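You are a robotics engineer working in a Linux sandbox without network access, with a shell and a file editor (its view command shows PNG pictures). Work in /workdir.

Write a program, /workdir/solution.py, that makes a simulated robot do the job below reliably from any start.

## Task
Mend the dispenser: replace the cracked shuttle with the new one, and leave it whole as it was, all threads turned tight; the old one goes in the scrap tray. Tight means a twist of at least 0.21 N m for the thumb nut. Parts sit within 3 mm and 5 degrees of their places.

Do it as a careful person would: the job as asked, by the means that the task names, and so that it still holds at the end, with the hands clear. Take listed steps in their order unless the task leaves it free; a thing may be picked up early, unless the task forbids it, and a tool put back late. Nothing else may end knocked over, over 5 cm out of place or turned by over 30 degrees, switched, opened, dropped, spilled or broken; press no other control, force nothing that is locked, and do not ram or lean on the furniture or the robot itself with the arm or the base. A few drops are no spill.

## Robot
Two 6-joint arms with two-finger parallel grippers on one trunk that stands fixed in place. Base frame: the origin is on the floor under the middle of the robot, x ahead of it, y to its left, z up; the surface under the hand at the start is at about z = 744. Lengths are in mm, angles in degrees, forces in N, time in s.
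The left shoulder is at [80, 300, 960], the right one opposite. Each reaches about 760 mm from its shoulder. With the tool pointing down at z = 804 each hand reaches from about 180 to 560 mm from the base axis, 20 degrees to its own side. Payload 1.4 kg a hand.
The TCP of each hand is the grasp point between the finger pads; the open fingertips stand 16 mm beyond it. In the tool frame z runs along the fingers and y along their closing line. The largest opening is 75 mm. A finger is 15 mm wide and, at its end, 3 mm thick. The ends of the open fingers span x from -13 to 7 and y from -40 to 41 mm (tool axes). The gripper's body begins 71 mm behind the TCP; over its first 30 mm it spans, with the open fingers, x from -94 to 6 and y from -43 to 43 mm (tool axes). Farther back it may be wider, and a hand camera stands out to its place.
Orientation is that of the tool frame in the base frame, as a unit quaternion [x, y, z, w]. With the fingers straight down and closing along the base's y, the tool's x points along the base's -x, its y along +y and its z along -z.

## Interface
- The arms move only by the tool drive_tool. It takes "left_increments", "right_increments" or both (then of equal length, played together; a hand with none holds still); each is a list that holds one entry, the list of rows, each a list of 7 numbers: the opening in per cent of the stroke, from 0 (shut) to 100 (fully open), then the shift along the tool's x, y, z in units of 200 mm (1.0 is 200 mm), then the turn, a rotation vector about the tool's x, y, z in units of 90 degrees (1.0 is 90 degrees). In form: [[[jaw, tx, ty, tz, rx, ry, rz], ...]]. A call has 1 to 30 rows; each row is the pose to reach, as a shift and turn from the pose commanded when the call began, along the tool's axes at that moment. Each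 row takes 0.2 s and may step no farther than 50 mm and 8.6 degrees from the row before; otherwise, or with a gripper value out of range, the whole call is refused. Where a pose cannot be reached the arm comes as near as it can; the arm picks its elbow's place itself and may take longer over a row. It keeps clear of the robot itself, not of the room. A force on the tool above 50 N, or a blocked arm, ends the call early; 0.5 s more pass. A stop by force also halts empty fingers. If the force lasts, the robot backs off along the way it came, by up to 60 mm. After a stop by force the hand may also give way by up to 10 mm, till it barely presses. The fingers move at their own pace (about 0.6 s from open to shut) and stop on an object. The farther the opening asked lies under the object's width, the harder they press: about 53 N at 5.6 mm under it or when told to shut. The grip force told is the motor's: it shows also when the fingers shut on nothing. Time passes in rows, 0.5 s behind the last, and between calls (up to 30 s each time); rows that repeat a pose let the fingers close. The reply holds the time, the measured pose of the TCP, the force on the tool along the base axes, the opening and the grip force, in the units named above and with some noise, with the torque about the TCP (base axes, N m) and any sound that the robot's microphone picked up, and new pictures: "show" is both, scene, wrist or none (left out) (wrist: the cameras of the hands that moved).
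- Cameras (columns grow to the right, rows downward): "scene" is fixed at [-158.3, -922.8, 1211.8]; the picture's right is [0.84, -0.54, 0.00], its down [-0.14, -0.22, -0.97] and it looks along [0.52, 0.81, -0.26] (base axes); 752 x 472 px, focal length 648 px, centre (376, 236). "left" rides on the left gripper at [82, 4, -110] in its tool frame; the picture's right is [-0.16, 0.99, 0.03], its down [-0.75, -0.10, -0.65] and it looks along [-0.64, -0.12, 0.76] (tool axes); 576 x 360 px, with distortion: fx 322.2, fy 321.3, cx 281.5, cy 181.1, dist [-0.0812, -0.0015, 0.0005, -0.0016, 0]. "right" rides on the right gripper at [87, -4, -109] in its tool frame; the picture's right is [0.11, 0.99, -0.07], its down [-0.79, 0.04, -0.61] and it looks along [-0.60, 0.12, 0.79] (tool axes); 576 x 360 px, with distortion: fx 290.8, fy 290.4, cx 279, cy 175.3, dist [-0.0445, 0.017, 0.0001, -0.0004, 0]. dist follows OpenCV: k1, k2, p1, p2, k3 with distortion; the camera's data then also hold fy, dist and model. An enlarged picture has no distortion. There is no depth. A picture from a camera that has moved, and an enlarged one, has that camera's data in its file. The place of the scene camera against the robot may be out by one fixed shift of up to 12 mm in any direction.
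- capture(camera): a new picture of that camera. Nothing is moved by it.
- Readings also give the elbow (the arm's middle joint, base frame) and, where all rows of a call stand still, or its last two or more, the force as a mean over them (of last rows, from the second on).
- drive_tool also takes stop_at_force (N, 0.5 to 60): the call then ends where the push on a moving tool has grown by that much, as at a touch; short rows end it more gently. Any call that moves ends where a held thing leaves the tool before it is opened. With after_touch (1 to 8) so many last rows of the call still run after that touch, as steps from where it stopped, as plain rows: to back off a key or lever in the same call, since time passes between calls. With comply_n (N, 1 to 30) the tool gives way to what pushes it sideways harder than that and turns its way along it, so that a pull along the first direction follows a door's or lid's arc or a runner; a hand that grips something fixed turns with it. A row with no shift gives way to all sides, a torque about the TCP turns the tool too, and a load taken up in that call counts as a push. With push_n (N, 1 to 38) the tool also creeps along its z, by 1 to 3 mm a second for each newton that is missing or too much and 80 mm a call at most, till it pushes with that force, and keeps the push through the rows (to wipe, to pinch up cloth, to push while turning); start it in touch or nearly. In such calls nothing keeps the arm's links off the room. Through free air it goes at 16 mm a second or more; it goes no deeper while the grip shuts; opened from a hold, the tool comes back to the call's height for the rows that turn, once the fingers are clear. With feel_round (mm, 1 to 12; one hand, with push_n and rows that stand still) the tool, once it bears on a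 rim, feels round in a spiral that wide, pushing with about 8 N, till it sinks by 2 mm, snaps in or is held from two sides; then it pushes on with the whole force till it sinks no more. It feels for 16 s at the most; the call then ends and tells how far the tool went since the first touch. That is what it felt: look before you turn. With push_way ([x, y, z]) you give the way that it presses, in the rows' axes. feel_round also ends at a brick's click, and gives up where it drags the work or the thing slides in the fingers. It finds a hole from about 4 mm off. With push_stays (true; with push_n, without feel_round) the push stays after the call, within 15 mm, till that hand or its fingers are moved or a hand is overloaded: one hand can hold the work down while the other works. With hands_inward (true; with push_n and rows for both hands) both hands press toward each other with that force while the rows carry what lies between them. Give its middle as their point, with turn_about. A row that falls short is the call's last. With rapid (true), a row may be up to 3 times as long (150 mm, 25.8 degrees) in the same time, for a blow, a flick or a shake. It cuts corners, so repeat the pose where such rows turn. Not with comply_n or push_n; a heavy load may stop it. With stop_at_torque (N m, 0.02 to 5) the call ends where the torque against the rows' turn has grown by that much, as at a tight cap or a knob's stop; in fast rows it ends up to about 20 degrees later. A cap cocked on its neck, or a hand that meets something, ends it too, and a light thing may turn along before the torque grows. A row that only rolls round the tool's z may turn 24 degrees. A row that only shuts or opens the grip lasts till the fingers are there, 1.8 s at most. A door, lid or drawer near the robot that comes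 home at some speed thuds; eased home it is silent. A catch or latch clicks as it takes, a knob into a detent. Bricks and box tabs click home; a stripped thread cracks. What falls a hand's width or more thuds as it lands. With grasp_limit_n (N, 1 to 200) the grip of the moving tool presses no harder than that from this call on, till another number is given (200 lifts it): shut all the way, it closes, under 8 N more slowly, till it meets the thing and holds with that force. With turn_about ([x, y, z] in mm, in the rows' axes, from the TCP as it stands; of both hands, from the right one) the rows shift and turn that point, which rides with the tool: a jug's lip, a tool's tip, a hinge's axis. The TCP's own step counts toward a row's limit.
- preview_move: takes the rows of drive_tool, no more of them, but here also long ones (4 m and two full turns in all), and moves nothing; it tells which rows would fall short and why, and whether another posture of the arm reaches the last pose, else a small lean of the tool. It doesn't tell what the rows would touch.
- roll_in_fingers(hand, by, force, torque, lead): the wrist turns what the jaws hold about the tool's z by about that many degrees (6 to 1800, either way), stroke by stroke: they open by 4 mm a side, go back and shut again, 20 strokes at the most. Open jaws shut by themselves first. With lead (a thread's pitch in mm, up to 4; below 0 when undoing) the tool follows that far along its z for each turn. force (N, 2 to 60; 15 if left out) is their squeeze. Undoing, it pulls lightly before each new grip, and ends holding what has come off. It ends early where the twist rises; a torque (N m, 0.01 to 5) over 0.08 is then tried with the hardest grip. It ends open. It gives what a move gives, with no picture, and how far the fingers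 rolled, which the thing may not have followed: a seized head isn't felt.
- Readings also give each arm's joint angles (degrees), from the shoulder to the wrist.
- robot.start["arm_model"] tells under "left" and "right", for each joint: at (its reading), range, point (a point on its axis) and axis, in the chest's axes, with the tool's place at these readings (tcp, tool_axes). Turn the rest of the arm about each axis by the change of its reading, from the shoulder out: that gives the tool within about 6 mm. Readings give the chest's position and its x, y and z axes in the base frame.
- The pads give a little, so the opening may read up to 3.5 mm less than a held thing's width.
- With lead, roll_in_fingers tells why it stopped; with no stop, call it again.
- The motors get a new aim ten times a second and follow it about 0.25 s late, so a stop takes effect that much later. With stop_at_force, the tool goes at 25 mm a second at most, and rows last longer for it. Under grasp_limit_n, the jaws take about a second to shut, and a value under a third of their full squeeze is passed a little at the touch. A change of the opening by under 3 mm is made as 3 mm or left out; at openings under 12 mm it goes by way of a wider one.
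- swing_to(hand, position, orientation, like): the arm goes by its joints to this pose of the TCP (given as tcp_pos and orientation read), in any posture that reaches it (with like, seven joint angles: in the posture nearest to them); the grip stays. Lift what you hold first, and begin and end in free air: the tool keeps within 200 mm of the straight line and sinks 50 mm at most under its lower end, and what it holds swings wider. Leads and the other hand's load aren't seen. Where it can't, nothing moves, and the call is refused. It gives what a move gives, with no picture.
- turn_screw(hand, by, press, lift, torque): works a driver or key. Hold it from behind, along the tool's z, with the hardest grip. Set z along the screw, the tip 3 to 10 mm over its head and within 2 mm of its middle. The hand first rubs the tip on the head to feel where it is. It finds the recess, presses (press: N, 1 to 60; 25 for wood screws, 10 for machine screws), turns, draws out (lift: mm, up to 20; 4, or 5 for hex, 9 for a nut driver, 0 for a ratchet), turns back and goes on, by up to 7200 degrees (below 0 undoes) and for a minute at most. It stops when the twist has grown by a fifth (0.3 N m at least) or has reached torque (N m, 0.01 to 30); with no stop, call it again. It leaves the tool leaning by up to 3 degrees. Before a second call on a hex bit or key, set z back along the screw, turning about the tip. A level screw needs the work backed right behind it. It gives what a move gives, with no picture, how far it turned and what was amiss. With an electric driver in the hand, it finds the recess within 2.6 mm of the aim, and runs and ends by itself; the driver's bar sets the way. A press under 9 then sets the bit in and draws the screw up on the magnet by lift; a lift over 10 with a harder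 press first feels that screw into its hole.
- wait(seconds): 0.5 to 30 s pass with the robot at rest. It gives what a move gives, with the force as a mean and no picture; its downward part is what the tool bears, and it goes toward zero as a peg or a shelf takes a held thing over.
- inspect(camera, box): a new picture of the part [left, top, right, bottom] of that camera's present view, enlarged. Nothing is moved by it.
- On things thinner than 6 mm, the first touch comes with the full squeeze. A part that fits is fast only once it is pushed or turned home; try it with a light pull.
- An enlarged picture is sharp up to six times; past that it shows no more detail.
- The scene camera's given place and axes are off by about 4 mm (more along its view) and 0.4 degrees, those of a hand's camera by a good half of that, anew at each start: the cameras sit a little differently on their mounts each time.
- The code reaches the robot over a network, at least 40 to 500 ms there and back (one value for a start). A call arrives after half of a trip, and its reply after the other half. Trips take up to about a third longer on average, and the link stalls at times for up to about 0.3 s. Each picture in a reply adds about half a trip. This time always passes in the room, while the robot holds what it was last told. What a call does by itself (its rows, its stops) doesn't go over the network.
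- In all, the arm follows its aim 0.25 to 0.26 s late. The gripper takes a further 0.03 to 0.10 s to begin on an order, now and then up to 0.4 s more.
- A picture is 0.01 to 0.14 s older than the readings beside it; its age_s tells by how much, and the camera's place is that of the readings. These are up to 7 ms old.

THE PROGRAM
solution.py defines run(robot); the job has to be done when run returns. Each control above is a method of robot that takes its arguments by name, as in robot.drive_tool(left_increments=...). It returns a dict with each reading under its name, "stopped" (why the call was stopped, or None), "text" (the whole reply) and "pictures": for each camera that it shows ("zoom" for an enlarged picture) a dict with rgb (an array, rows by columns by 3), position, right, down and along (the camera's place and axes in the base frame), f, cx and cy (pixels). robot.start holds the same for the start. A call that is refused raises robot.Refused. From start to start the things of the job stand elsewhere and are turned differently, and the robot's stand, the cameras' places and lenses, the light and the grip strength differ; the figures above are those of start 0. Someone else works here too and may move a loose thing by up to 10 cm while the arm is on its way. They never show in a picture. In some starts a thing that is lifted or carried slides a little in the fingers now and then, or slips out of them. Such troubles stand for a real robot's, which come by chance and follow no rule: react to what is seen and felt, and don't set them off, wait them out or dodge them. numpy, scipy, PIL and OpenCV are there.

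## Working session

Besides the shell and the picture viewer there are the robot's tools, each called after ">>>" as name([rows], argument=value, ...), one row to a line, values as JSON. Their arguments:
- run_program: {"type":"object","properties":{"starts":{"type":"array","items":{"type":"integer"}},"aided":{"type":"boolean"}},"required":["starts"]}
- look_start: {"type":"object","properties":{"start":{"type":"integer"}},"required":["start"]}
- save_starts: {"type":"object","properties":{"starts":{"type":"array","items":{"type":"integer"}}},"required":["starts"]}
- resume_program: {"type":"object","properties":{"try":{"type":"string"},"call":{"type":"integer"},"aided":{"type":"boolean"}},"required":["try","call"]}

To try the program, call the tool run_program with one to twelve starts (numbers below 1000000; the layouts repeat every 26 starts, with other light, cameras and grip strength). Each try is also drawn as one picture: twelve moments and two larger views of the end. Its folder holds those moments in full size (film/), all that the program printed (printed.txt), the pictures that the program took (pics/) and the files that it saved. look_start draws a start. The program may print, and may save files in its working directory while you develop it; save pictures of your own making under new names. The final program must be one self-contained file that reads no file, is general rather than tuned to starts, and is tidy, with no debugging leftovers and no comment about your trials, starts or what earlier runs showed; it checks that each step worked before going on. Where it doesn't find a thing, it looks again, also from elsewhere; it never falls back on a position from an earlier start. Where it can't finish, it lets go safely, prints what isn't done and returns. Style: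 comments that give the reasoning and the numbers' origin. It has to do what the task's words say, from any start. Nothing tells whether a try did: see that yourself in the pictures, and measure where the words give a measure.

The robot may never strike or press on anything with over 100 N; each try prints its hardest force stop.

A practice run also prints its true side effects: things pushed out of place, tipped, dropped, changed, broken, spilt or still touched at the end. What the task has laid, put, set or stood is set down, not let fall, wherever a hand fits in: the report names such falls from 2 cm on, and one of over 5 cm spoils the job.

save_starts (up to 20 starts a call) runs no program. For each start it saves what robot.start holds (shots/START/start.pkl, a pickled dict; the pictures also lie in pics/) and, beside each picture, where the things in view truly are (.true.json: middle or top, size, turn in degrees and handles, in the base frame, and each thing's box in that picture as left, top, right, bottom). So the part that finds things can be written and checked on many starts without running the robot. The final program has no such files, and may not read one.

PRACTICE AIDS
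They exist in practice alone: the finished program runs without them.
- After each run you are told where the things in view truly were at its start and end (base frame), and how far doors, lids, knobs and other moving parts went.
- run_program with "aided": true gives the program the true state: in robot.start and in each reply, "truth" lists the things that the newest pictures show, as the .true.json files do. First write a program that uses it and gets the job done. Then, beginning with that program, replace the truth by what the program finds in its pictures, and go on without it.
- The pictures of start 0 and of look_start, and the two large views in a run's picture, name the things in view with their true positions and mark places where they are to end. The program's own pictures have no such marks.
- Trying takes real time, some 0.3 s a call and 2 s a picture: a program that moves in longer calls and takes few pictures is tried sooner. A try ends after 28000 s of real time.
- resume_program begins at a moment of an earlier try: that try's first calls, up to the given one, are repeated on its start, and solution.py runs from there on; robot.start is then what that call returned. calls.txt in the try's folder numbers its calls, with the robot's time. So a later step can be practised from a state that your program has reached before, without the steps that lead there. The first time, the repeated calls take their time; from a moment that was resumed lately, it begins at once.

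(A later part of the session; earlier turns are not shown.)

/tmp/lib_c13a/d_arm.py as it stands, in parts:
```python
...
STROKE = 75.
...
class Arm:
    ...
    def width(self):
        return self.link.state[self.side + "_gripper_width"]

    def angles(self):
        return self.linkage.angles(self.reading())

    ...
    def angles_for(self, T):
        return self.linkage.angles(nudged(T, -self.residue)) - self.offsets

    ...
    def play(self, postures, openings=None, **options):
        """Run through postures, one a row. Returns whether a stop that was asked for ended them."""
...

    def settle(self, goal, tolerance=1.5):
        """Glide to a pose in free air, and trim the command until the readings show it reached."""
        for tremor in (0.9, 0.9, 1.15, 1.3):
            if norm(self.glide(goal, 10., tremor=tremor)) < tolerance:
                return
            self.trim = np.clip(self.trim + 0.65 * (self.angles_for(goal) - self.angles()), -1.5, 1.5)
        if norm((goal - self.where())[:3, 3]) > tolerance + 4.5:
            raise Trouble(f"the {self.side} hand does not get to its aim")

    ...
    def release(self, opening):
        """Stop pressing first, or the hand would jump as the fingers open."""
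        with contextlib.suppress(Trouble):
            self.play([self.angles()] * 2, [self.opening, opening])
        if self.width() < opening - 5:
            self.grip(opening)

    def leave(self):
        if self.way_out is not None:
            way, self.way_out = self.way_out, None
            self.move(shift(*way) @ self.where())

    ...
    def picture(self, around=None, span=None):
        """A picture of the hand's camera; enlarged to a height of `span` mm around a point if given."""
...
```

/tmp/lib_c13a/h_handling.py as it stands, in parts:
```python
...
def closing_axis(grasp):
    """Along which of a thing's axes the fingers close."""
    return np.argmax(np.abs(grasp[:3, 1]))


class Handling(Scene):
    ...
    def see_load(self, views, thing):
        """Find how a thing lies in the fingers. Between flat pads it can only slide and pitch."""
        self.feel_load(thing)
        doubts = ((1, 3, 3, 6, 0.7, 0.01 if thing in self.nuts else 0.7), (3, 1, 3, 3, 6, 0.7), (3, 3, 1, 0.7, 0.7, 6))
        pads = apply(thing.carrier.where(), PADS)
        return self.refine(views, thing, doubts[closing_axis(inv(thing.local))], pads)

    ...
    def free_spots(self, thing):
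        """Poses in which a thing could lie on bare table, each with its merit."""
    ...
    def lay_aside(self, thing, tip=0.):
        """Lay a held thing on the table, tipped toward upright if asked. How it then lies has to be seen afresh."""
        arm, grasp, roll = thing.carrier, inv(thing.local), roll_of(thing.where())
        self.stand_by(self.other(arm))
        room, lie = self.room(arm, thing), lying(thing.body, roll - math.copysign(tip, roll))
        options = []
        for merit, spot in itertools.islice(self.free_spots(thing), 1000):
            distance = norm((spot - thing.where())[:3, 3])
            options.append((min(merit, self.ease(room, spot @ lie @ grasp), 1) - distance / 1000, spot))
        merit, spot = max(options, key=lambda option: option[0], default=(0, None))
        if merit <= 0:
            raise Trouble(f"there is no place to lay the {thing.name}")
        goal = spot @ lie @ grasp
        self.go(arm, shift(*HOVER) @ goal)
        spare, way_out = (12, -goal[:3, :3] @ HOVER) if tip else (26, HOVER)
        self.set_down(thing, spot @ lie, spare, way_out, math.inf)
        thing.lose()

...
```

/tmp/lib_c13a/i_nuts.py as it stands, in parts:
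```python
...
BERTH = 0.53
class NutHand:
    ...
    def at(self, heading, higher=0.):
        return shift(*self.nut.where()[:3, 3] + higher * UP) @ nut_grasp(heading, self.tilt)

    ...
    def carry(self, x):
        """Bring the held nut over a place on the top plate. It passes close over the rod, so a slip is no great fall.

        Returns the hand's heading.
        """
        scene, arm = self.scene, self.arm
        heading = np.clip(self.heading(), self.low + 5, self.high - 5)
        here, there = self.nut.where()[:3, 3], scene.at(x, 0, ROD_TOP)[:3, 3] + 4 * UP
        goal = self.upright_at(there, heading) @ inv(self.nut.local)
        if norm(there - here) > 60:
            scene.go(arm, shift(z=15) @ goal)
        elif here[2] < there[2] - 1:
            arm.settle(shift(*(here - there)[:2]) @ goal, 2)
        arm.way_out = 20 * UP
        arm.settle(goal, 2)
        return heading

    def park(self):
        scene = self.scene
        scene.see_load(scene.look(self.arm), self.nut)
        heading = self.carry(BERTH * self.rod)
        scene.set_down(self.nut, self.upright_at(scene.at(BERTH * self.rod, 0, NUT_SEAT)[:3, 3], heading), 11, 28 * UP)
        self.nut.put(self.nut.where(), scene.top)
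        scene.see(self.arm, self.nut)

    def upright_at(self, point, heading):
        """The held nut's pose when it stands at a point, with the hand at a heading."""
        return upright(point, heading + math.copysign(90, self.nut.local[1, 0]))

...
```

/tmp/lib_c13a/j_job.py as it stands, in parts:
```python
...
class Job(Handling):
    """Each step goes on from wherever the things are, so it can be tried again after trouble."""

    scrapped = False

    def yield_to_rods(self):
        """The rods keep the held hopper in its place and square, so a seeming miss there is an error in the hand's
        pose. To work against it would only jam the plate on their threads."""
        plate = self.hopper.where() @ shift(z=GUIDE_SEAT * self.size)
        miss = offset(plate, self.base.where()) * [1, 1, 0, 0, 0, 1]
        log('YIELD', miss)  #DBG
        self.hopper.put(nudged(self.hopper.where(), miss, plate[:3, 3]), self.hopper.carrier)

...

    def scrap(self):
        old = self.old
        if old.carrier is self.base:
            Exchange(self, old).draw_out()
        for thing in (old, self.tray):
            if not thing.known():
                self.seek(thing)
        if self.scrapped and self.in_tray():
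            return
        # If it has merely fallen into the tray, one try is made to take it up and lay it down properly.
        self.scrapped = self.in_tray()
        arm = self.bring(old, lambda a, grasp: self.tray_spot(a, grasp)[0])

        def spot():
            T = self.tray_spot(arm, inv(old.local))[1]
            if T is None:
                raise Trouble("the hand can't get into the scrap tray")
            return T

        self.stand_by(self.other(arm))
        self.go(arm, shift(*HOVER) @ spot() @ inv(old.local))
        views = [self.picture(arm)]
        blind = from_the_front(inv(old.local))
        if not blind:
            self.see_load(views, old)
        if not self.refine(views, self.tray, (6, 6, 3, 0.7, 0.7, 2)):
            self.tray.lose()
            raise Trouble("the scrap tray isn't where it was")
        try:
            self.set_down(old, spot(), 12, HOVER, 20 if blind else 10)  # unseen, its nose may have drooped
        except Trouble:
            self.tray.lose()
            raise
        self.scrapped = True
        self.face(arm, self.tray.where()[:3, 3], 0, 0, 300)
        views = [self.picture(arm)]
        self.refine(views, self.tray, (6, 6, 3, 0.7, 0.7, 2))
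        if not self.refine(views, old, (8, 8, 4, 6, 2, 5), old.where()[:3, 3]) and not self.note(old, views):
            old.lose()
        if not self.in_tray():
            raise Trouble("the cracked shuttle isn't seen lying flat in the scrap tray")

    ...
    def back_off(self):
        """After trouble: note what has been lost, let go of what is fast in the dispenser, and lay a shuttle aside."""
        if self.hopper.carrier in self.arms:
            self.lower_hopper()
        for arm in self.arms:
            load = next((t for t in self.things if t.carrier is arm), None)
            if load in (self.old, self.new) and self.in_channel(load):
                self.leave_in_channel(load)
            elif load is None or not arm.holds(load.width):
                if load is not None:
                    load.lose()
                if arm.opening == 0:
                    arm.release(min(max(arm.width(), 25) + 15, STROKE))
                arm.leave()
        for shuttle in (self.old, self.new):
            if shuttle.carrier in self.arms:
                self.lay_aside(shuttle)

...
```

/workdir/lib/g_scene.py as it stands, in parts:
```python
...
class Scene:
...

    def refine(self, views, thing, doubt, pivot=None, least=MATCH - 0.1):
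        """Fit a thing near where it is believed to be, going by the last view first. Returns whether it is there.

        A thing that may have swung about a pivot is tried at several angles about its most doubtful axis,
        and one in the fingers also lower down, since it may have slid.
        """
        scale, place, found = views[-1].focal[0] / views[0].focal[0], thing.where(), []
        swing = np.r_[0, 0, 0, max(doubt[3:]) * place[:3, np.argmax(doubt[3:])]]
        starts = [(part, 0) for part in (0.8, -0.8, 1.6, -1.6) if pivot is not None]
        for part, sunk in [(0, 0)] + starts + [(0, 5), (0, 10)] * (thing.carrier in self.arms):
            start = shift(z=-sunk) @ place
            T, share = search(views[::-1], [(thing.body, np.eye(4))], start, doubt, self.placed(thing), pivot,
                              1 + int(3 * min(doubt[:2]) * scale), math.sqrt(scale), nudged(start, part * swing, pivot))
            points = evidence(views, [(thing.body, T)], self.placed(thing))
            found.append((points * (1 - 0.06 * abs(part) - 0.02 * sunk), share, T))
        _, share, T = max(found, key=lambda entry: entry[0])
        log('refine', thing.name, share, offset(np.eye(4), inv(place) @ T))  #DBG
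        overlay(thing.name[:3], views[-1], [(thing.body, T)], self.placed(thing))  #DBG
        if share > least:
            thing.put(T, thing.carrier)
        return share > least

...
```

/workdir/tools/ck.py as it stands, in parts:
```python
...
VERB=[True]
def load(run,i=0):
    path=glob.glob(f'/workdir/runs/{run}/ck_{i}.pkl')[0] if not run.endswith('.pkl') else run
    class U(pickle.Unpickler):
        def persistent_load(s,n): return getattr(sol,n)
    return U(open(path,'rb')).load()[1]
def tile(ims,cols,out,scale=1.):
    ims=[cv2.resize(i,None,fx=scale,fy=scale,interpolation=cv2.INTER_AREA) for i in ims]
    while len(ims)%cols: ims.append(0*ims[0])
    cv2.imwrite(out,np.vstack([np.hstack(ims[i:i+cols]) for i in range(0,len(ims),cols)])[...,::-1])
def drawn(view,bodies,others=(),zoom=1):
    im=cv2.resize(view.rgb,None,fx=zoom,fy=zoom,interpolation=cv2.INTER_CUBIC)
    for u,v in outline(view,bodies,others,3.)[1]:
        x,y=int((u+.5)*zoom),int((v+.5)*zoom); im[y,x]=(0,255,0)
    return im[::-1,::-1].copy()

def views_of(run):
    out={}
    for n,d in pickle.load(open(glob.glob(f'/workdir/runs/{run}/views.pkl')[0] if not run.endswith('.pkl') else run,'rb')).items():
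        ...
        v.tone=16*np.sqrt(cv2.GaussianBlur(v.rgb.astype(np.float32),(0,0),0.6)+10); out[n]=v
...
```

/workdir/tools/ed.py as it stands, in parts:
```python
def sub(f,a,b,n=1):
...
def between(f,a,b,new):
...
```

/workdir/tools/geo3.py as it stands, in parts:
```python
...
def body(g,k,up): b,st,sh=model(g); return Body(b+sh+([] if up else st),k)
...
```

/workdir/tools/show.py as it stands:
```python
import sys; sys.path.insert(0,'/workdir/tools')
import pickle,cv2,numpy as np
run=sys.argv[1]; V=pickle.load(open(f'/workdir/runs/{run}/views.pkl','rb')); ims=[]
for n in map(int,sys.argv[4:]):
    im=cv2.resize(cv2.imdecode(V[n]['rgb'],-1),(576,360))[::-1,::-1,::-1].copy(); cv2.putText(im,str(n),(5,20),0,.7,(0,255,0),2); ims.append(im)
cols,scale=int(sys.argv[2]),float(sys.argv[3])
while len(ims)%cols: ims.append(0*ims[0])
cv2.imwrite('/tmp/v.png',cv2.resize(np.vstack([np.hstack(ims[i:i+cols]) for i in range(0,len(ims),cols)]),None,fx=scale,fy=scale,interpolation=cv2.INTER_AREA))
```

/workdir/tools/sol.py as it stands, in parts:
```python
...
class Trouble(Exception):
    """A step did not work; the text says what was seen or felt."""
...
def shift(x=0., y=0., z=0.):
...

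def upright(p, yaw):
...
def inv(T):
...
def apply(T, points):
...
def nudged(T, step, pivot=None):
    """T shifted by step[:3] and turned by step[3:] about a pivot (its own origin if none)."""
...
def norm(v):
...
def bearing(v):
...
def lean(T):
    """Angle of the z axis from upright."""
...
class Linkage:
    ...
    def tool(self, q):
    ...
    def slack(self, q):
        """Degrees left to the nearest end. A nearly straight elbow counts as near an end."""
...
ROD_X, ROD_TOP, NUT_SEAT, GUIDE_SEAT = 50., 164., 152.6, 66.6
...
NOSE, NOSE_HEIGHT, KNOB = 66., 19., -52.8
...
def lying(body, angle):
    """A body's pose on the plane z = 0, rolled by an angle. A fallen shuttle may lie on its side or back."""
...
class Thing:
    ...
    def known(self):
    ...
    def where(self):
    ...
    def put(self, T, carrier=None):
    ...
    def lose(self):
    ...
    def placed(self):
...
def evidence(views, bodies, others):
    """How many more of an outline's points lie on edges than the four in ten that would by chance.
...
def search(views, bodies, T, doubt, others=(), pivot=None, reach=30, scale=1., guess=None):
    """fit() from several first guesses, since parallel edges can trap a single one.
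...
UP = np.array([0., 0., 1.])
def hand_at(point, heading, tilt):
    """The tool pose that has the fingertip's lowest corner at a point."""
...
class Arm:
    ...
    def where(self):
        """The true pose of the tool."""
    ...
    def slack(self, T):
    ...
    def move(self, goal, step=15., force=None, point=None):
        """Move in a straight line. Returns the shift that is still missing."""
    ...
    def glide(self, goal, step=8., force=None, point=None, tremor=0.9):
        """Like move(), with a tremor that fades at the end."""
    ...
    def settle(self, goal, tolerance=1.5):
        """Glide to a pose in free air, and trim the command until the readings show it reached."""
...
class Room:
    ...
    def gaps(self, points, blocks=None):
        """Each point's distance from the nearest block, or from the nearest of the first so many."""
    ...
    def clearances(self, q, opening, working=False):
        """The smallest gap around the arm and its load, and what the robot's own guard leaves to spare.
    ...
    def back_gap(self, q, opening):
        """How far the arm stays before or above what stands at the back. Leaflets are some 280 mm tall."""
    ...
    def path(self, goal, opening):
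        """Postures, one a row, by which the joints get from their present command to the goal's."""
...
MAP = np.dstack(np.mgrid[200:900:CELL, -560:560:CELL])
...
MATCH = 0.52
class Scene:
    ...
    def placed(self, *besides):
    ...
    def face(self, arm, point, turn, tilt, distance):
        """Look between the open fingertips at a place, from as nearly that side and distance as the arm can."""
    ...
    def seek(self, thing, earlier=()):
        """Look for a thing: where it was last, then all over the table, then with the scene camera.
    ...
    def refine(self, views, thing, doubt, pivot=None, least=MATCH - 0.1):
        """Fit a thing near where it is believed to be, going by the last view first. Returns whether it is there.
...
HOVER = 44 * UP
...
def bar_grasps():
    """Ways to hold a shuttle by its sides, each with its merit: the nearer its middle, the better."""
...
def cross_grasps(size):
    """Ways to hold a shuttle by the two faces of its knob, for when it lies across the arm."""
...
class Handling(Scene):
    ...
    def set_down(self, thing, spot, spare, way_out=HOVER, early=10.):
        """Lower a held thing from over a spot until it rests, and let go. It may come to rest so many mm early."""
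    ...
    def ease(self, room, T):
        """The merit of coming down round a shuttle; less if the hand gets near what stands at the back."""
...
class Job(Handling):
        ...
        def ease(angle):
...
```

View /tmp/v.png

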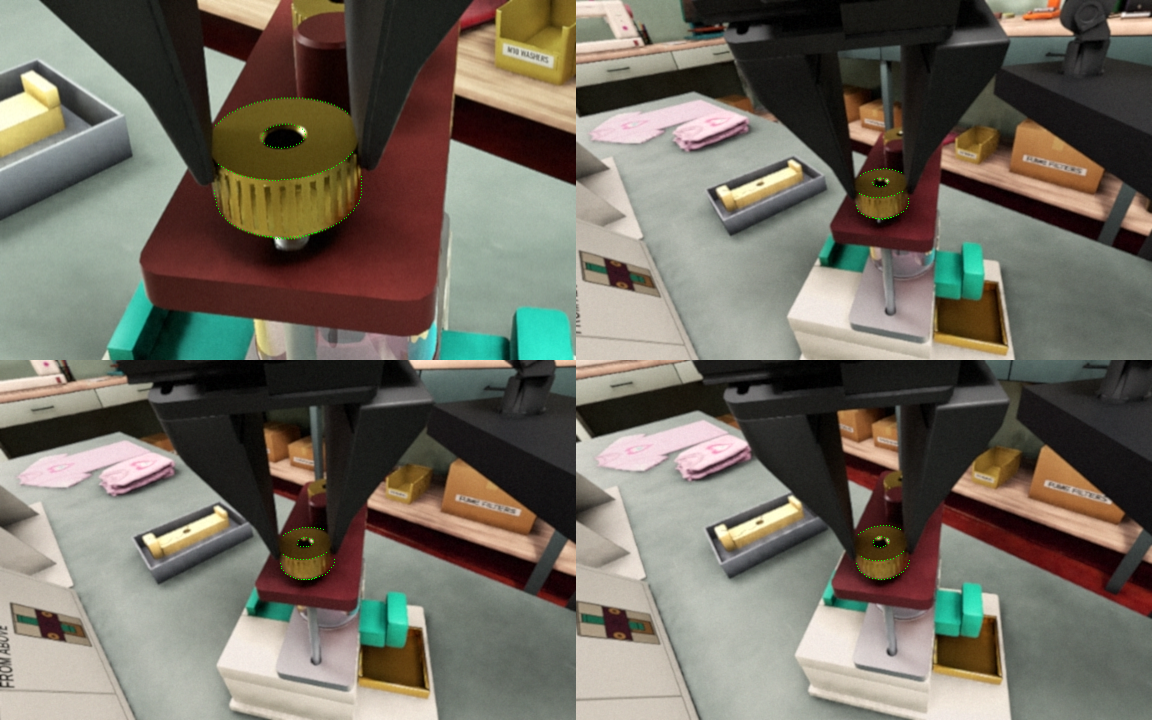

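```bash
cd /workdir && python3 - <<'E'
import sys; sys.path.insert(0,'tools')
from ed import *
sub('i_nuts.py','''        arm.way_out = 20 * UP
        arm.settle(goal, 2)
        return heading
''','''        arm.way_out, start = 20 * UP, arm.where()
        # If it has slid down and caught on the rod, a second try would drag the dispenser along.
        if norm(arm.glide(goal, 10)[:2]) > 8:
            arm.move(start)
            raise Trouble("the thumb nut catches on something")
        return heading
''')
sub('i_nuts.py','''        heading = self.carry(BERTH * self.rod)
        scene.set_down(self.nut, self.upright_at(scene.at(BERTH * self.rod, 0, NUT_SEAT)[:3, 3], heading), 11, 28 * UP)
''','''        berth = self.upright_at(scene.at(BERTH * self.rod, 0, NUT_SEAT)[:3, 3], self.carry(BERTH * self.rod))
        scene.set_down(self.nut, berth, 11, 28 * UP, 12)
''')
E
grep -n "RESTS" runs/03[89]_*/log.txt | awk '{print $NF}' | sort -n | awk '{printf "%s ",$1}'; echo; grep -B12 -A3 "RESTS" runs/039_start260/log.txt | head -40 | cut -c1-150
```

```text
-4.26 -3.91 -3.62 -3.21 -3.2 -3.18 -2.74 -2.32 -2.27 -2.1 -1.98 -1.93 -1.87 -1.86 -1.77 -1.7 -1.66 -1.55 -1.54 -1.51 -1.49 -1.39 -1.36 -1.29 -1.25 -1.25 -1.19 -1.18 -1.17 -1.14 -1.13 -1.09 -1.06 -1.05 -1.02 -1.02 -0.98 -0.96 -0.93 -0.91 -0.89 -0.84 -0.84 -0.8 -0.76 -0.75 -0.74 -0.68 -0.68 -0.62 -0.58 -0.54 -0.53 -0.5 -0.49 -0.42 -0.42 -0.38 -0.37 -0.3 -0.27 -0.27 -0.23 -0.22 -0.17 -0.16 -0.1 -0.06 -0.03 -0.0 0.16 0.18 0.19 0.21 0.22 0.35 0.36 0.37 0.38 0.45 0.48 0.51 0.52 0.62 0.9 0.91 1.04 1.05 1.12 1.15 1.22 1.3 1.3 1.38 1.46 1.94 2.06 2.18 2.49 2.53 2.77 2.98 3.69 3.96 4.7 7.27 9.36 9.59 10.04 11.15 13.29 
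    PULL 5.18 13.35
    #71 cap left
    look left 0.83 res [ 0.05 -0.16 -0.48  0.08 -0.31 -0.06] moved [0.52 0.06]
    refine thumb nut 0.84 [ 0.61  0.01  0.7   0.15 -0.19 -0.  ]
    #72 drive L 8r rapid=True t174.7 p[500.2,234.7,935.7] F[-2.9,-0.1,-1.0] M[0.05,-0.03,0.04] w24.7 g53.3 
      glide miss [ 1.46 -0.89  1.62 -0.06 -0.44  0.08]
    #73 drive L 6r rapid=True t176.5 p[500.6,233.5,936.5] F[1.4,0.0,0.7] M[0.0,0.03,-0.04] w24.7 g52.7 
      glide miss [ 1.02  0.3   0.82 -0.15 -0.18  0.15]
    #74 drive L 7r rapid=True t178.4 p[500.9,233.7,928.2] F[-2.1,0.7,-1.0] M[0.02,-0.01,-0.01] w24.7 g53.1 
      glide miss [ 0.84  0.09 -0.66  0.04  0.    0.05]
    #75 drive L 8r rapid=True t180.6 p[503.0,234.0,920.7] F[-0.5,0.6,1.3] M[0.01,0.1,0.03] w24.7 g53.5 
      glide miss [-1.14 -0.26 -3.16  0.01  0.38  0.03]
    RESTS -0.84
    #76 drive L 2r rapid=True t181.8 p[503.1,234.2,920.8] F[-0.5,0.0,1.1] M[-0.01,0.0,-0.01] w36.9 g0.2 
    #77 drive L 2r rapid=True t182.7 p[503.2,233.8,944.5] F[-0.7,-0.3,-1.6] M[-0.02,-0.05,-0.01] w36.9 g0.1 
    #78 cap left
--
    PULL 5.69 13.74
    #116 cap left
    look left 0.84 res [ 2.01  1.43 -0.76  0.31  0.46  0.46] moved [1.95 0.46]
    refine thumb nut 0.89 [-0.33  1.81 -0.27  0.2  -0.06  0.  ]
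    #117 drive L 8r rapid=True t283.7 p[532.6,196.2,936.8] F[0.3,-0.1,-0.9] M[-0.02,0.01,0.01] w25.0 g52.9 
      glide miss [ 1.9  -1.62  4.91 -0.27 -0.82 -0.1 ]
    #118 drive L 6r rapid=True t285.5 p[533.8,193.9,940.9] F[1.2,-0.8,-0.3] M[-0.01,0.01,0.02] w25.0 g52.7 
      glide miss [ 0.58  0.67  0.85  0.15 -0.17 -0.05]
    #119 drive L 7r rapid=True t287.5 p[534.7,193.8,933.9] F[0.3,-0.7,0.4] M[-0.01,0.04,-0.01] w25.0 g53.0 
      glide miss [-0.22  0.74 -1.95 -0.02  0.14  0.01]
    #120 drive L 8r rapid=True t289.6 p[534.4,194.9,924.9] F[-1.8,-0.2,-0.7] M[0.02,0.03,0.01] w25.0 g53.1 
      glide miss [ 0.24 -0.38 -2.98 -0.07  0.26 -0.14]
    RESTS -1.02
    #121 drive L 2r rapid=True t290.6 p[534.2,195.3,924.8] F[0.1,-0.5,-0.7] M[-0.02,0.02,0.02] w36.9 g0.0 
    #122 drive L 3r rapid=True t291.8 p[534.6,195.4,950.9] F[-2.9,-0.9,-2.0] M[0.03,-0.09,0.06] w36.9 g0.1 
    #123 cap left
--
    #169 drive R 6r rapid=True t382.7 p[445.0,-154.0,807.4] F[-1.1,-0.1,-1.4] M[0.0,0.09,0.0] w32.8 g52.9 
      glide miss [ 3.19  1.24  2.78  0.37 -0.75 -0.04]
    #170 drive R 7r rapid=True t384.6 p[448.7,-152.0,809.7] F[-0.4,0.5,-1.0] M[-0.02,0.03,-0.02] w32.8 g52.9 
      glide miss [-0.39 -0.81  0.36  0.03 -0.14 -0.15]
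    #171 drive R 7r rapid=True t386.6 p[448.9,-152.5,800.6] F[-0.6,-0.7,-1.7] M[0.03,0.02,-0.01] w32.8 g52.8 
      glide miss [-0.59 -0.28  0.56 -0.01  0.   -0.04]
```

```bash
cd /workdir && python3 - <<'E'
import sys; sys.path.insert(0,'tools')
from ed import *
sub('i_nuts.py','''        arm.way_out, start = 20 * UP, arm.where()
        # If it has slid down and caught on the rod, a second try would drag the dispenser along.
        if norm(arm.glide(goal, 10)[:2]) > 8:
            arm.move(start)
            raise Trouble("the thumb nut catches on something")
        return heading
''','''        arm.way_out = 20 * UP
        arm.settle(goal, 2, 10)  # a nut that has slid down catches on the rod, and would drag the dispenser along
        return heading
''')
sub('d_arm.py','''    def settle(self, goal, tolerance=1.5):
        """Glide to a pose in free air, and trim the command until the readings show it reached."""
        for tremor in (0.9, 0.9, 1.15, 1.3):
            if norm(self.glide(goal, 10., tremor=tremor)) < tolerance:
                return
            self.trim = np.clip(self.trim + 0.65 * (self.angles_for(goal) - self.angles()), -1.5, 1.5)
        if norm((goal - self.where())[:3, 3]) > tolerance + 4.5:
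''','''    def settle(self, goal, tolerance=1.5, most=math.inf):
        """Glide to a pose in free air, and trim the command until the readings show it reached.

        A miss of over `most` mm is not taken for sag, but for the hand's being caught.
        """
        for tremor in (0.9, 0.9, 1.15, 1.3):
            miss = norm(self.glide(goal, 10., tremor=tremor))
            if miss < tolerance:
                return
            if miss > most:
                self.play([self.angles()] * 2)
                break
            self.trim = np.clip(self.trim + 0.65 * (self.angles_for(goal) - self.angles()), -1.5, 1.5)
        if miss > tolerance + 4.5:
''')
sub('j_job.py','''                    arm.release(min(max(arm.width(), 25) + 15, STROKE))
                arm.leave()
''','''                    arm.release(min(max(arm.width(), 25) + 15, STROKE))
                arm.leave()
            elif load in self.nuts:
                arm.leave()
''')
sub('j_job.py','''    scrapped = False
''','''    scrapped = tray_doubted = False
''')
sub('j_job.py','''        for thing in (old, self.tray):
            if not thing.known():
                self.seek(thing)
''','''        if not old.known():
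            self.seek(old)
        if self.tray_doubted:
            self.seek(self.tray)
            self.tray_doubted = False
''')
sub('j_job.py','''        if not self.refine(views, self.tray, (6, 6, 3, 0.7, 0.7, 2)):
            self.tray.lose()
            raise Trouble("the scrap tray isn't where it was")
        try:
            self.set_down(old, spot(), 12, HOVER, 20 if blind else 10)  # unseen, its nose may have drooped
        except Trouble:
            self.tray.lose()
            raise
        self.scrapped = True
        self.face(arm, self.tray.where()[:3, 3], 0, 0, 300)
        views = [self.picture(arm)]
        self.refine(views, self.tray, (6, 6, 3, 0.7, 0.7, 2))
''','''        self.tray_doubted = True  # until the shuttle rests in it
        if not self.see_tray(views):
            raise Trouble("the scrap tray isn't where it was")
        self.set_down(old, spot(), 12, HOVER, 20 if blind else 10)  # unseen, its nose may have drooped
        self.scrapped, self.tray_doubted = True, False
        self.face(arm, self.tray.where()[:3, 3], 0, 0, 300)
        views = [self.picture(arm)]
        self.see_tray(views)
''')
sub('j_job.py','''    def scrap(self):
''','''    def see_tray(self, views):
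        """An arm that is stretched far out may err by twice as much as is usual."""
        doubt = np.array([6, 6, 3, 0.7, 0.7, 2])
        return self.refine(views, self.tray, doubt) or self.refine(views, self.tray, 2 * doubt, least=MATCH)

    def scrap(self):
''')
E
python3 tools/build.py mod; grep -n "#18[0-5] \|scrap tray" runs/039_start265/log.txt | cut -c1-170; python3 - <<'E'
import sys; sys.path.insert(0,'/workdir/tools')
from ck import *
sol.overlay=lambda *a,**k:None
job=load('039_start265',3); V=views_of('039_start265'); 
job.old.local=None; job.old.carrier=None
print(job.tray.where()[:3,3])
print(job.see_tray([V[183]]))
tile([drawn(V[183],[job.tray.placed()],zoom=2)],1,'/tmp/v.png')
E
```

```text
82:    note scrap tray 0.9 (array([ 523.96, -167.75,  746.83]), -73.18860529897424)
95:    note scrap tray 0.87 (array([ 522.37, -168.67,  746.83]), -73.3638499279821)
404:    #180 drive L 4r rapid=True t412.4 p[381.9,362.1,827.3] F[0.2,-1.1,-3.7] M[0.06,-0.08,0.06] w13.1 g56.4 
405:    #181 cap left
408:    #182 drive L 30r rapid=True t424.8 p[563.8,-134.8,831.3] F[-11.1,9.6,0.5] M[-0.02,-0.09,-0.01] w12.9 g56.6 
409:    #183 cap left
411:    refine scrap tray 0.25 [-2.38 -8.67 -3.37  0.63 -0.53 -0.62]
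412:    TROUBLE scrapping the cracked shuttle the scrap tray isn't where it was
414:    #184 drive L 7r rapid=True t428.2 p[498.8,-117.6,819.0] F[-0.3,2.6,-0.9] M[-0.02,0.05,-0.09] w12.9 g57.4 
415:    #185 drive L 6r rapid=True t430.0 p[498.3,-119.6,815.8] F[7.0,-10.5,-2.1] M[0.1,0.16,-0.05] w12.9 g57.4 
451:    note scrap tray 0.85 (array([ 516.36, -144.31,  746.83]), -34.63358275710553)
473:    refine scrap tray 0.83 [ 1.98 -0.26  0.42 -0.5   0.11 -0.37]
494:    refine scrap tray 0.91 [-1.65 -0.48 -0.73 -0.35 -0.13 -0.1 ]
[ 522.37 -168.67  746.83]
    refine scrap tray 0.49 [-9.4  -6.23 -8.27 -0.72  0.36  0.27]
True
```

View /tmp/v.png

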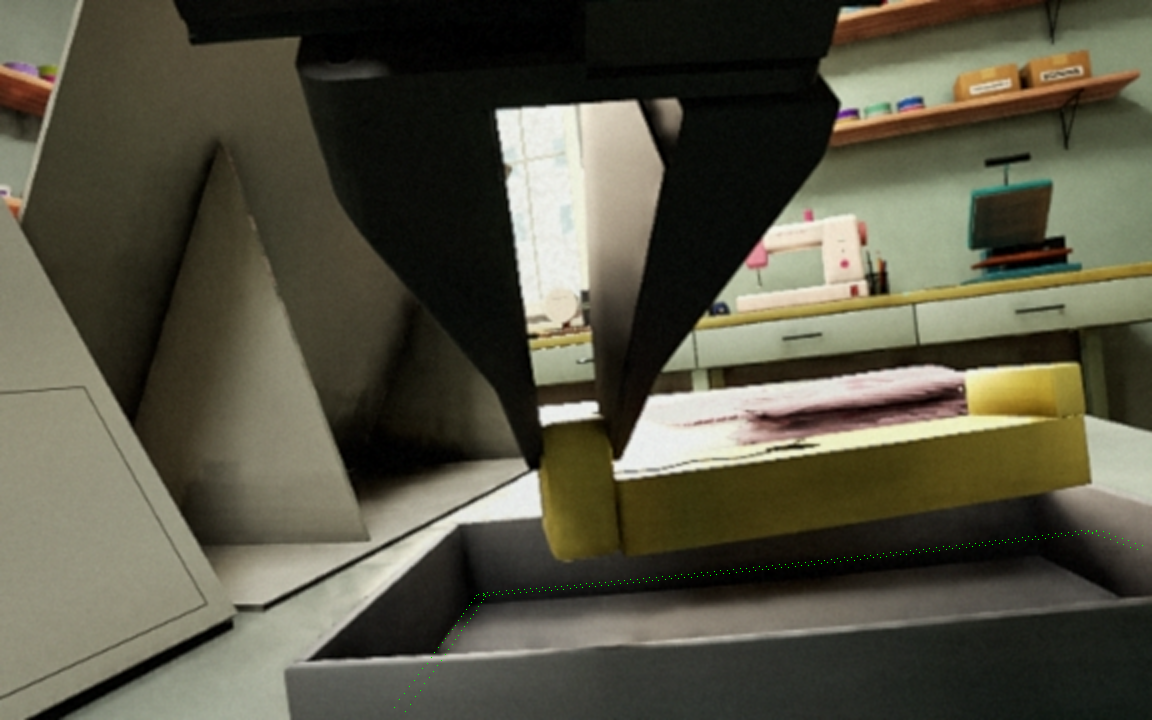

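```bash
cd /workdir && python3 tools/track.py 039_start265 "scrap tray" 0 200 | cut -c1-120 | awk '{k=$2$3$4$5; if(k!=p) print; p=k}'; python3 tools/track.py 039_start265 "cracked shuttle" 170 200 | cut -c1-120; sed -n 385,420p runs/039_start265/log.txt | cut -c1-200; cat tools/track.py
```

```text
6 (540, -163, 765, -73, 0)
194 (537, -138, 765, -35, 0)
170 (434, 323, 780, -145, 17)
181 (428, 325, 817, -145, 16)
183 (530, -161, 801, 119, 2)
194 (528, -154, 768, -176, 0)
    path 2 1.0 [ 39.69 404.77  39.24 452.66] 0.24 0
    #171 drive L 5r rapid=True t391.5 p[360.0,254.6,958.8] F[-0.1,1.0,-0.2] M[-0.05,0.0,-0.06] w75.0 g0.1 
    #172 cap left
    note cracked shuttle 0.96 (array([423.4 , 321.11, 767.01]), -146.22876740276124)
    votes [306. 110. 277.  86. 236.  69. 222.  89.]
    PLAN 0.61 left tilt 52.0 [ 13.52 -48.85  30.92] None
    path 4 1.0 [ 39.41 452.66  37.24 157.07] 0.48 0
    #173 drive L 12r rapid=True t403.5 p[393.7,363.9,838.0] F[-3.2,0.1,1.4] M[-0.02,0.03,0.03] w38.0 g0.2 
    #174 cap left
    note cracked shuttle 0.0 None
    refine cracked shuttle 0.84 [ 5.38 -1.46 -1.42  3.01  1.79  2.51]
    #175 drive L 2r rapid=True t405.4 p[387.4,359.9,825.0] F[0.6,1.1,3.0] M[-0.02,0.13,-0.06] w38.0 g0.0 
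    #176 drive L 9r rapid=True t407.9 p[387.3,360.0,790.1] F[-0.4,-1.2,-1.7] M[-0.02,-0.03,0.01] w38.0 g0.1 
      glide miss [-0.28  0.73  0.12  0.16 -0.3   0.19]
    #177 cap left
    refine cracked shuttle 0.84 [-0.04  1.28  1.24  0.59  0.29 -0.87]
    #178 drive L 6r rapid=True t410.0 p[387.2,360.5,787.6] F[0.7,-0.1,-2.9] M[-0.02,-0.01,0.04] w38.0 g0.0 
      glide miss [ 0.56  0.23  0.18 -0.18 -0.13 -0.12]
    #179 drive L 1r rapid=True t411.0 p[387.1,360.8,788.0] F[-0.12,-0.44,-0.98] M[-0.06,-0.05,-0.01] w13.1 g56.7 
    #180 drive L 4r rapid=True t412.4 p[381.9,362.1,827.3] F[0.2,-1.1,-3.7] M[0.06,-0.08,0.06] w13.1 g56.4 
    #181 cap left
    refine cracked shuttle 0.87 [-0.04  0.04 -0.06  0.16 -0.28 -0.02]
    path 5 0.97 [ 13.85 148.26  25.17 644.23] 6.41 60
    #182 drive L 30r rapid=True t424.8 p[563.8,-134.8,831.3] F[-11.1,9.6,0.5] M[-0.02,-0.09,-0.01] w12.9 g56.6 
    #183 cap left
    refine cracked shuttle 0.79 [-0.56 -0.24 -0.38 -0.01 -0.11  0.22]
    refine scrap tray 0.25 [-2.38 -8.67 -3.37  0.63 -0.53 -0.62]
    TROUBLE scrapping the cracked shuttle the scrap tray isn't where it was
    path 2 1.0 [ 41.16 644.23  42.   338.94] 0.25 60
    #184 drive L 7r rapid=True t428.2 p[498.8,-117.6,819.0] F[-0.3,2.6,-0.9] M[-0.02,0.05,-0.09] w12.9 g57.4 
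    #185 drive L 6r rapid=True t430.0 p[498.3,-119.6,815.8] F[7.0,-10.5,-2.1] M[0.1,0.16,-0.05] w12.9 g57.4 
      glide miss [ 3.38 -1.56  5.87 -0.78 -0.92  0.42]
    #186 drive L 6r rapid=True t431.8 p[499.5,-120.0,821.0] F[3.0,-3.9,-0.5] M[0.1,0.1,-0.13] w12.9 g57.1 
      glide miss [ 2.11 -1.1   0.75 -0.44 -0.39  0.23]
    #187 drive L 7r rapid=True t433.8 p[500.6,-118.6,811.7] F[0.9,-1.5,-1.9] M[0.03,0.02,-0.06] w12.9 g57.0 
      glide miss [ 1.11 -2.58  0.79 -0.34 -0.39  0.02]
import pickle,sys,numpy as np
run,name=sys.argv[1:3]; lo,hi=(map(int,sys.argv[3:5]) if len(sys.argv)>3 else (0,9999))
rec=pickle.load(open(f'/workdir/runs/{run}/rec.pkl','rb')); last=None
for i,(c,a,r) in enumerate(rec):
    if not lo<=i+1<=hi or c not in('capture','inspect'): continue
    th=[(*map(int,t['centre']),int(t['yaw']),t['tilt']) for t in r.get('truth',[]) if t['name'] in name.split(',') and 'centre' in t]
    if th and th!=last: print(i+1,*th); last=th
```

```bash
cd /workdir && python3 - <<'E'
import sys; sys.path.insert(0,'tools')
from ed import *
between('g_scene.py','    def refine(self, views','        _, share, T = max(found','''    def refine(self, views, thing, doubt, pivot=None, least=MATCH - 0.1, heights=()):
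        """Fit a thing near where it is believed to be, going by the last view first. Returns whether it is there.

        A thing that may have swung about a pivot is tried at several angles about its most doubtful axis.
        It is also tried so many mm higher or lower as `heights` say.
        """
        scale, place, found = views[-1].focal[0] / views[0].focal[0], thing.where(), []
        swing = np.r_[0, 0, 0, max(doubt[3:]) * place[:3, np.argmax(doubt[3:])]]
        parts = (0,) if pivot is None else (0, 0.8, -0.8, 1.6, -1.6)
        for part, height in [(part, 0) for part in parts] + [(0, height) for height in heights]:
            start = shift(z=height) @ place
            T, share = search(views[::-1], [(thing.body, np.eye(4))], start, doubt, self.placed(thing), pivot,
                              1 + int(3 * min(doubt[:2]) * scale), math.sqrt(scale), nudged(start, part * swing, pivot))
            points = evidence(views, [(thing.body, T)], self.placed(thing))
            found.append((points * (1 - 0.06 * abs(part) - 0.02 * abs(height)), share, T))
''')
sub('h_handling.py','''        return self.refine(views, thing, doubts[closing_axis(inv(thing.local))], pads)''','''        return self.refine(views, thing, doubts[closing_axis(inv(thing.local))], pads, heights=(-5, -10))''')
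between('j_job.py','    def see_tray(self, views):','    def scrap(self):','''    def see_tray(self, views):
        """An arm that is stretched far out may hang a centimetre lower than it is read."""
        return self.refine(views, self.tray, (6, 6, 3, 0.7, 0.7, 2), heights=(-5, 5, 10, 15))

''')
E
python3 tools/build.py mod; python3 - <<'E'
import sys; sys.path.insert(0,'/workdir/tools')
from ck import *
sol.overlay=lambda *a,**k:None
job=load('039_start265',3); V=views_of('039_start265'); 
arm=job.arms[0]; tool=V[183].camera@inv(arm.mount)
g=hand_at((5,KNOB*job.size,18*job.size),180,52)
print(g[:3,3])
job.old.put(tool@inv(g))
print(job.tray.where()[:3,3])
print(job.see_tray([V[183]]))
tile([drawn(V[183],[job.tray.placed(),job.old.placed()],zoom=2)],1,'/tmp/v.png',.8)
E
```

```text
[ 13.52 -48.85  30.92]
[ 522.37 -168.67  746.83]
    refine scrap tray 0.84 [ 2.85  3.55  8.81  0.03 -0.1   0.07]
True
```

View /tmp/v.png

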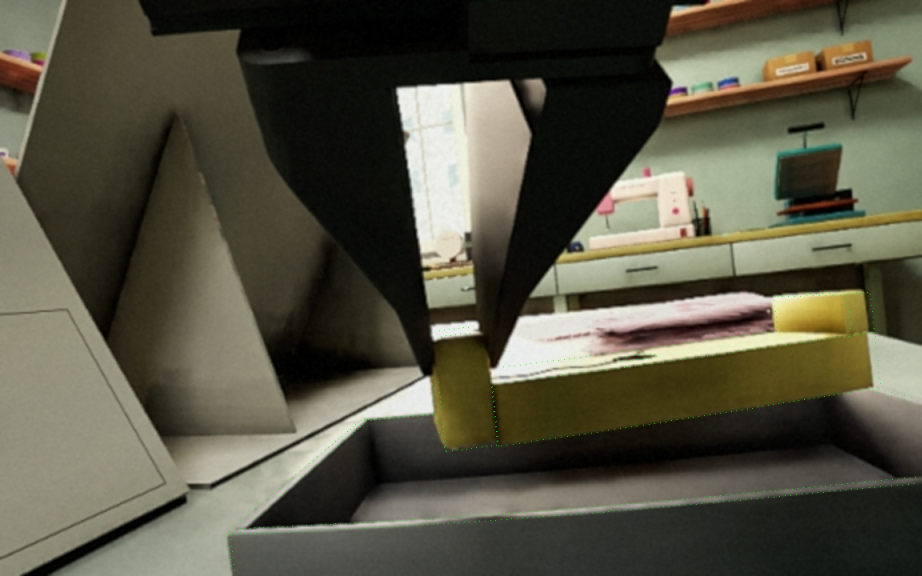

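```bash
cd /workdir && awk '/STEP 5/{f=1} f' runs/039_start273/log.txt | grep -v "glide miss\|drive\|path" | head -50 | cut -c1-190; python3 tools/track.py 039_start273 "new shuttle" 150 400; ls runs/039_start273/film | head -30; ls runs/039_start273 | grep -v "^o0"
```

```text
    STEP 5 fitting the new shuttle
    EXCHANGE 1.0 left -1 66 0
    PLAN 0.32 right tilt 37.0 [-0.   34.54 20.99] (array([360. , 198. , 744.7]), 155.4372071282534)
    #193 cap right
    note new shuttle 0.91 (array([622.04, -69.12, 743.36]), 131.49888484462028)
    votes [165.  57.  87.   5.  72.   9.  27.  51.]
    #199 cap right
    refine new shuttle 0.77 [-0.08 -0.83 -1.53 -0.04  0.23 -0.2 ]
    #203 cap right
    refine new shuttle 0.83 [-0.3   1.18  0.19 -0.14  0.1   0.22]
    #205 swing R like=[25.2, 57.5, 0.0, 45.4, 35.5, 81.4, -15.2] t557.1 p[617.6,-22.6,897.1] F[0.4,-0.2,-0.4] M[0.02,-0.05,-0.04] w0.0 g37.7 
    TROUBLE fitting the new shuttle the right arm stopped: stopped in row 6 (right hand): the held thing left the tool; the commanded pose is now the measured one
    EXCHANGE 1.0 left -1 66 0
    #209 cap left
    #211 cap left
    #213 cap left
    note new shuttle 0.97 (array([641.86, -19.22, 760.35]), -49.23125051607648)
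    votes [120. 262. 136. 187.  63. 164. 116. 183.]
    PLAN 0.9 right tilt 90.0 [-11.97  12.24   7.99] None
    #216 cap right
    note new shuttle 0.88 (array([635.03, -21.01, 757.62]), -125.07677839209241)
    votes [  5. 108.  37.  60.   9.  15.  28.  42.]
    #220 cap right
    refine new shuttle 0.75 [-1.69 -2.45 -0.13 -0.13  0.3  -0.05]
    #224 cap right
    refine new shuttle 0.84 [-0.33  0.32  0.07 -0.26 -0.09  0.03]
    RESTS -1.39
    #235 cap left
    #237 cap left
    #239 cap left
    note new shuttle 0.89 (array([617.67,  37.4 , 745.44]), 106.66457582469438)
    votes [199.  59. 132.  96. 128.  66. 108.  51.]
    TROUBLE fitting the new shuttle no arm can take the new shuttle as it is needed
    EXCHANGE 1.0 left -1 66 0
    TROUBLE fitting the new shuttle no arm can take the new shuttle as it is needed
    EXCHANGE 1.0 left -1 66 0
    TROUBLE fitting the new shuttle no arm can take the new shuttle as it is needed
    EXCHANGE 1.0 left -1 66 0
    TROUBLE fitting the new shuttle no arm can take the new shuttle as it is needed
    EXCHANGE 1.0 left -1 66 0
    TROUBLE fitting the new shuttle no arm can take the new shuttle as it is needed
    EXCHANGE 1.0 left -1 66 0
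    TROUBLE fitting the new shuttle no arm can take the new shuttle as it is needed
    EXCHANGE 1.0 left -1 66 0
    TROUBLE fitting the new shuttle no arm can take the new shuttle as it is needed
    EXCHANGE 1.0 left -1 66 0
    TROUBLE fitting the new shuttle no arm can take the new shuttle as it is needed
    EXCHANGE 1.0 left -1 66 0
    TROUBLE fitting the new shuttle no arm can take the new shuttle as it is needed
    RSS 244 cpu 127.63
00_0s.png
01_29s.png
02_65s.png
03_100s.png
04_135s.png
05_180s.png
06_226s.png
07_285s.png
08_361s.png
09_453s.png
10_564s.png
11_672s.png
calls.txt
ck_0.pkl
ck_1.pkl
ck_2.pkl
ck_3.pkl
ck_4.pkl
film
film.png
log.txt
pics
printed.txt
rec.pkl
solution.py
views.pkl
```

```bash
cd /workdir && python3 - <<'E'
import sys; sys.path.insert(0,'/workdir/tools')
from ck import *
sol.overlay=lambda *a,**k:None
job=load('039_start273',4)
new=job.new; new.put(upright((617.67,37.4,745.4),106.66))
print('base',job.base.where()[:3,3],bearing(job.base.where()[:3,0]))
for arm in job.arms:
    room=job.room(arm,new,alone=True)
    rows=[]
    for m,g in [*bar_grasps(),*cross_grasps(job.size)]:
        T=new.where()@g; q=arm.angles_for(T); q2=arm.angles_for(shift(*HOVER)@T)
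        rows.append((round(job.ease(room,T),2),g[:3,3].round(),round(180-lean(g)),round(arm.linkage.slack(q),1),room.clearances(q,58,True).round(),room.clearances(q2,58,True).round(),round(room.back_gap(q,58))))
    for r in sorted(rows,key=lambda r:-r[0])[:8]: print(arm.side,r)
E
python3 tools/show.py 039_start273 2 1 216 235 237 239
```

```text
base [461.91  66.94 744.7 ] -33.80761823914413
left (np.float64(-0.15), array([-0., 35., 21.]), 37, np.float64(10.1), array([ -3., 542.]), array([ -9., 540.]), 91)
left (np.float64(-0.24), array([-0., 10., 21.]), 37, np.float64(2.1), array([ -1., 589.]), array([ -3., 587.]), 65)
left (np.float64(-0.7), array([-0., 12., 20.]), 47, np.float64(14.6), array([-14., 576.]), array([ -1., 575.]), 87)
left (np.float64(-0.72), array([ -0., -13.,  20.]), 47, np.float64(9.2), array([-14., 624.]), array([-10., 622.]), 61)
left (np.float64(-1.05), array([-0., 37., 20.]), 47, np.float64(18.8), array([-21., 528.]), array([ -6., 527.]), 109)
left (np.float64(-2.44), array([ -0., -15.,  21.]), 37, np.float64(-24.4), array([-19., 597.]), array([ -8., 580.]), 54)
left (np.float64(-2.6), array([-0., 31., 22.]), 26, np.float64(-26.0), array([-22., 521.]), array([-11., 502.]), 78)
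left (np.float64(-2.91), array([ 14., -53.,  32.]), 52, np.float64(-29.1), array([ 19., 843.]), array([ 50., 829.]), -20)
right (np.float64(-0.15), array([-0., 35., 21.]), 37, np.float64(11.0), array([ -3., 552.]), array([ -9., 550.]), 91)
right (np.float64(-0.23), array([ -0., -13.,  20.]), 47, np.float64(7.0), array([ -5., 637.]), array([  5., 635.]), 61)
right (np.float64(-0.7), array([-0., 12., 20.]), 47, np.float64(15.8), array([-14., 589.]), array([ -1., 587.]), 87)
right (np.float64(-0.99), array([-0., 10., 21.]), 37, np.float64(-9.9), array([  9., 596.]), array([ -1., 581.]), 67)
right (np.float64(-1.05), array([-0., 37., 20.]), 47, np.float64(22.0), array([-21., 541.]), array([ -6., 539.]), 109)
right (np.float64(-3.51), array([-0., 31., 22.]), 26, np.float64(-35.1), array([-25., 494.]), array([-12., 476.]), 118)
right (np.float64(-3.63), array([ -0., -15.,  21.]), 37, np.float64(-36.3), array([  5., 562.]), array([  1., 547.]), 93)
right (np.float64(-5.04), array([-0.,  6., 22.]), 26, np.float64(-50.4), array([-32., 458.]), array([-11., 441.]), 143)
```

View /tmp/v.png

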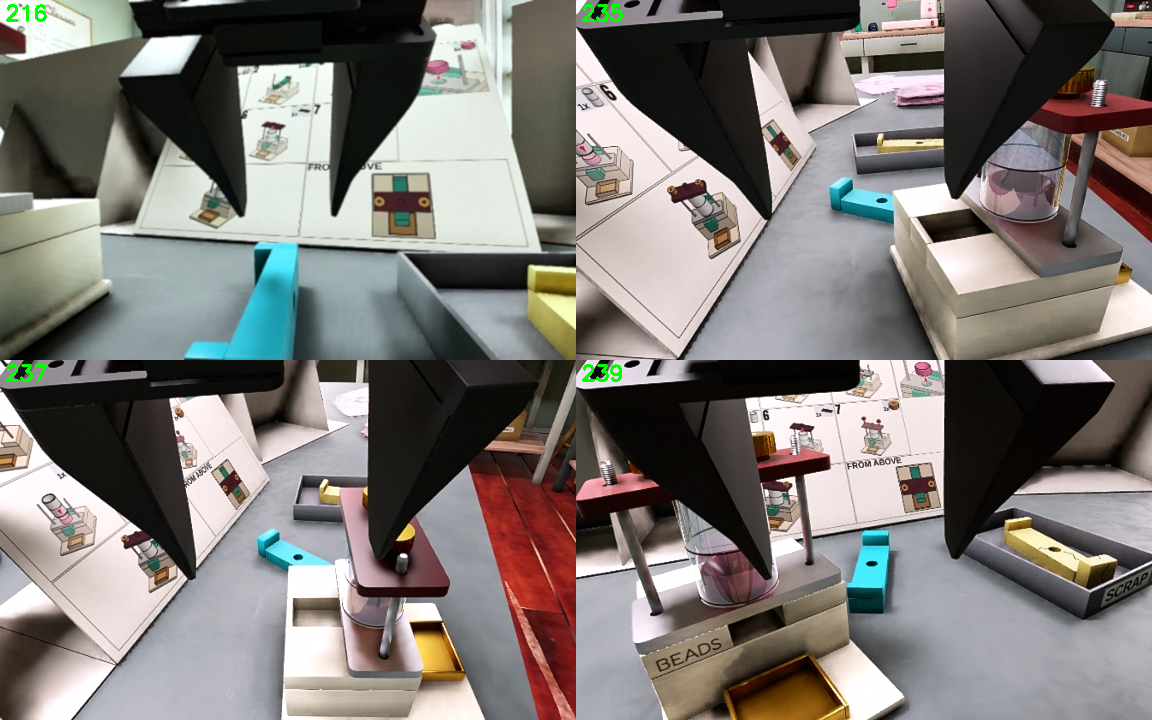

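```bash
cd /workdir && python3 - <<'E'
import sys; sys.path.insert(0,'tools')
from ed import *
sub('h_handling.py','''        room, lie = self.room(arm, thing), lying(thing.body, roll - math.copysign(tip, roll))
        options = []
        for merit, spot in itertools.islice(self.free_spots(thing), 1000):
            distance = norm((spot - thing.where())[:3, 3])
            options.append((min(merit, self.ease(room, spot @ lie @ grasp), 1) - distance / 1000, spot))
''','''        room, lie = self.room(arm, thing), lying(thing.body, roll - math.copysign(tip, roll))
        options = []
        for merit, spot in itertools.islice(self.free_spots(thing), 1000):
            # The hand needs room both to lay it down and to take it again from above.
            for P in [lie] + [lying(thing.body, roll)] * bool(tip):
                merit = min(merit, self.ease(room, spot @ P @ grasp), 1)
            options.append((merit - norm((spot - thing.where())[:3, 3]) / 1000, spot))
''')
E
python3 tools/build.py mod; cat > /tmp/mc.py <<'E'
import sys; sys.path.insert(0,'/workdir/tools')
from ck import *
VERB[0]=False
def ext():
    return [(1.5 - abs(y) / 50, hand_at((0, y - 5 * way, 5), 90 * way, tilt))
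            for y, tilt, way in itertools.product((0, -25, 25, 42), (12, 26, 32, 37, 42, 47, 54), (1, -1))]
for run in sys.argv[1:]:
    job=load(run,4); new=job.new; dice=np.random.default_rng(1)
    rooms={a:job.room(a,new,alone=True) for a in job.arms}
    cells=MAP[(job.table_room>30)&(MAP[...,0]<660)&(abs(MAP[...,1])<380)]
    n=0; bad=[0,0]
    knob=[(1.5,hand_at((0,-52*job.size,8),90,t)) for t in (42,45,48)]
    while n<150:
        T=upright((*cells[dice.integers(len(cells))],job.table),dice.uniform(0,360))
        if rooms[job.arms[0]].gaps(apply(T,new.body.dots)).min()<2: continue
        n+=1
        for k,G in enumerate(([*knob,*bar_grasps(),*cross_grasps(job.size)],ext())):
            if any(job.ease(rooms[a],T@g)>0.05 for a in job.arms for _,g in G): break
            bad[k]+=1
    print(run,bad)
    if '273' in run:
        T=upright((617.67,37.4,745.4),106.66); print(sorted([(round(job.ease(rooms[a],T@g),2),a.side,g[1,3].round(),round(180-lean(g))) for a in job.arms for _,g in ext()])[-4:])
E
time python3 /tmp/mc.py 039_start273 039_start260 039_start251 039_start266
```

```text
039_start273 [6, 5]
[(np.float64(-0.15), 'right', np.float64(35.0), 37), (np.float64(-0.1), 'left', np.float64(11.0), 42), (np.float64(-0.1), 'right', np.float64(33.0), 32), (np.float64(-0.09), 'right', np.float64(11.0), 42)]
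039_start260 [2, 2]
039_start251 [12, 6]
039_start266 [0, 0]
real	0m2.220s
user	0m2.356s
sys	0m0.032s
```

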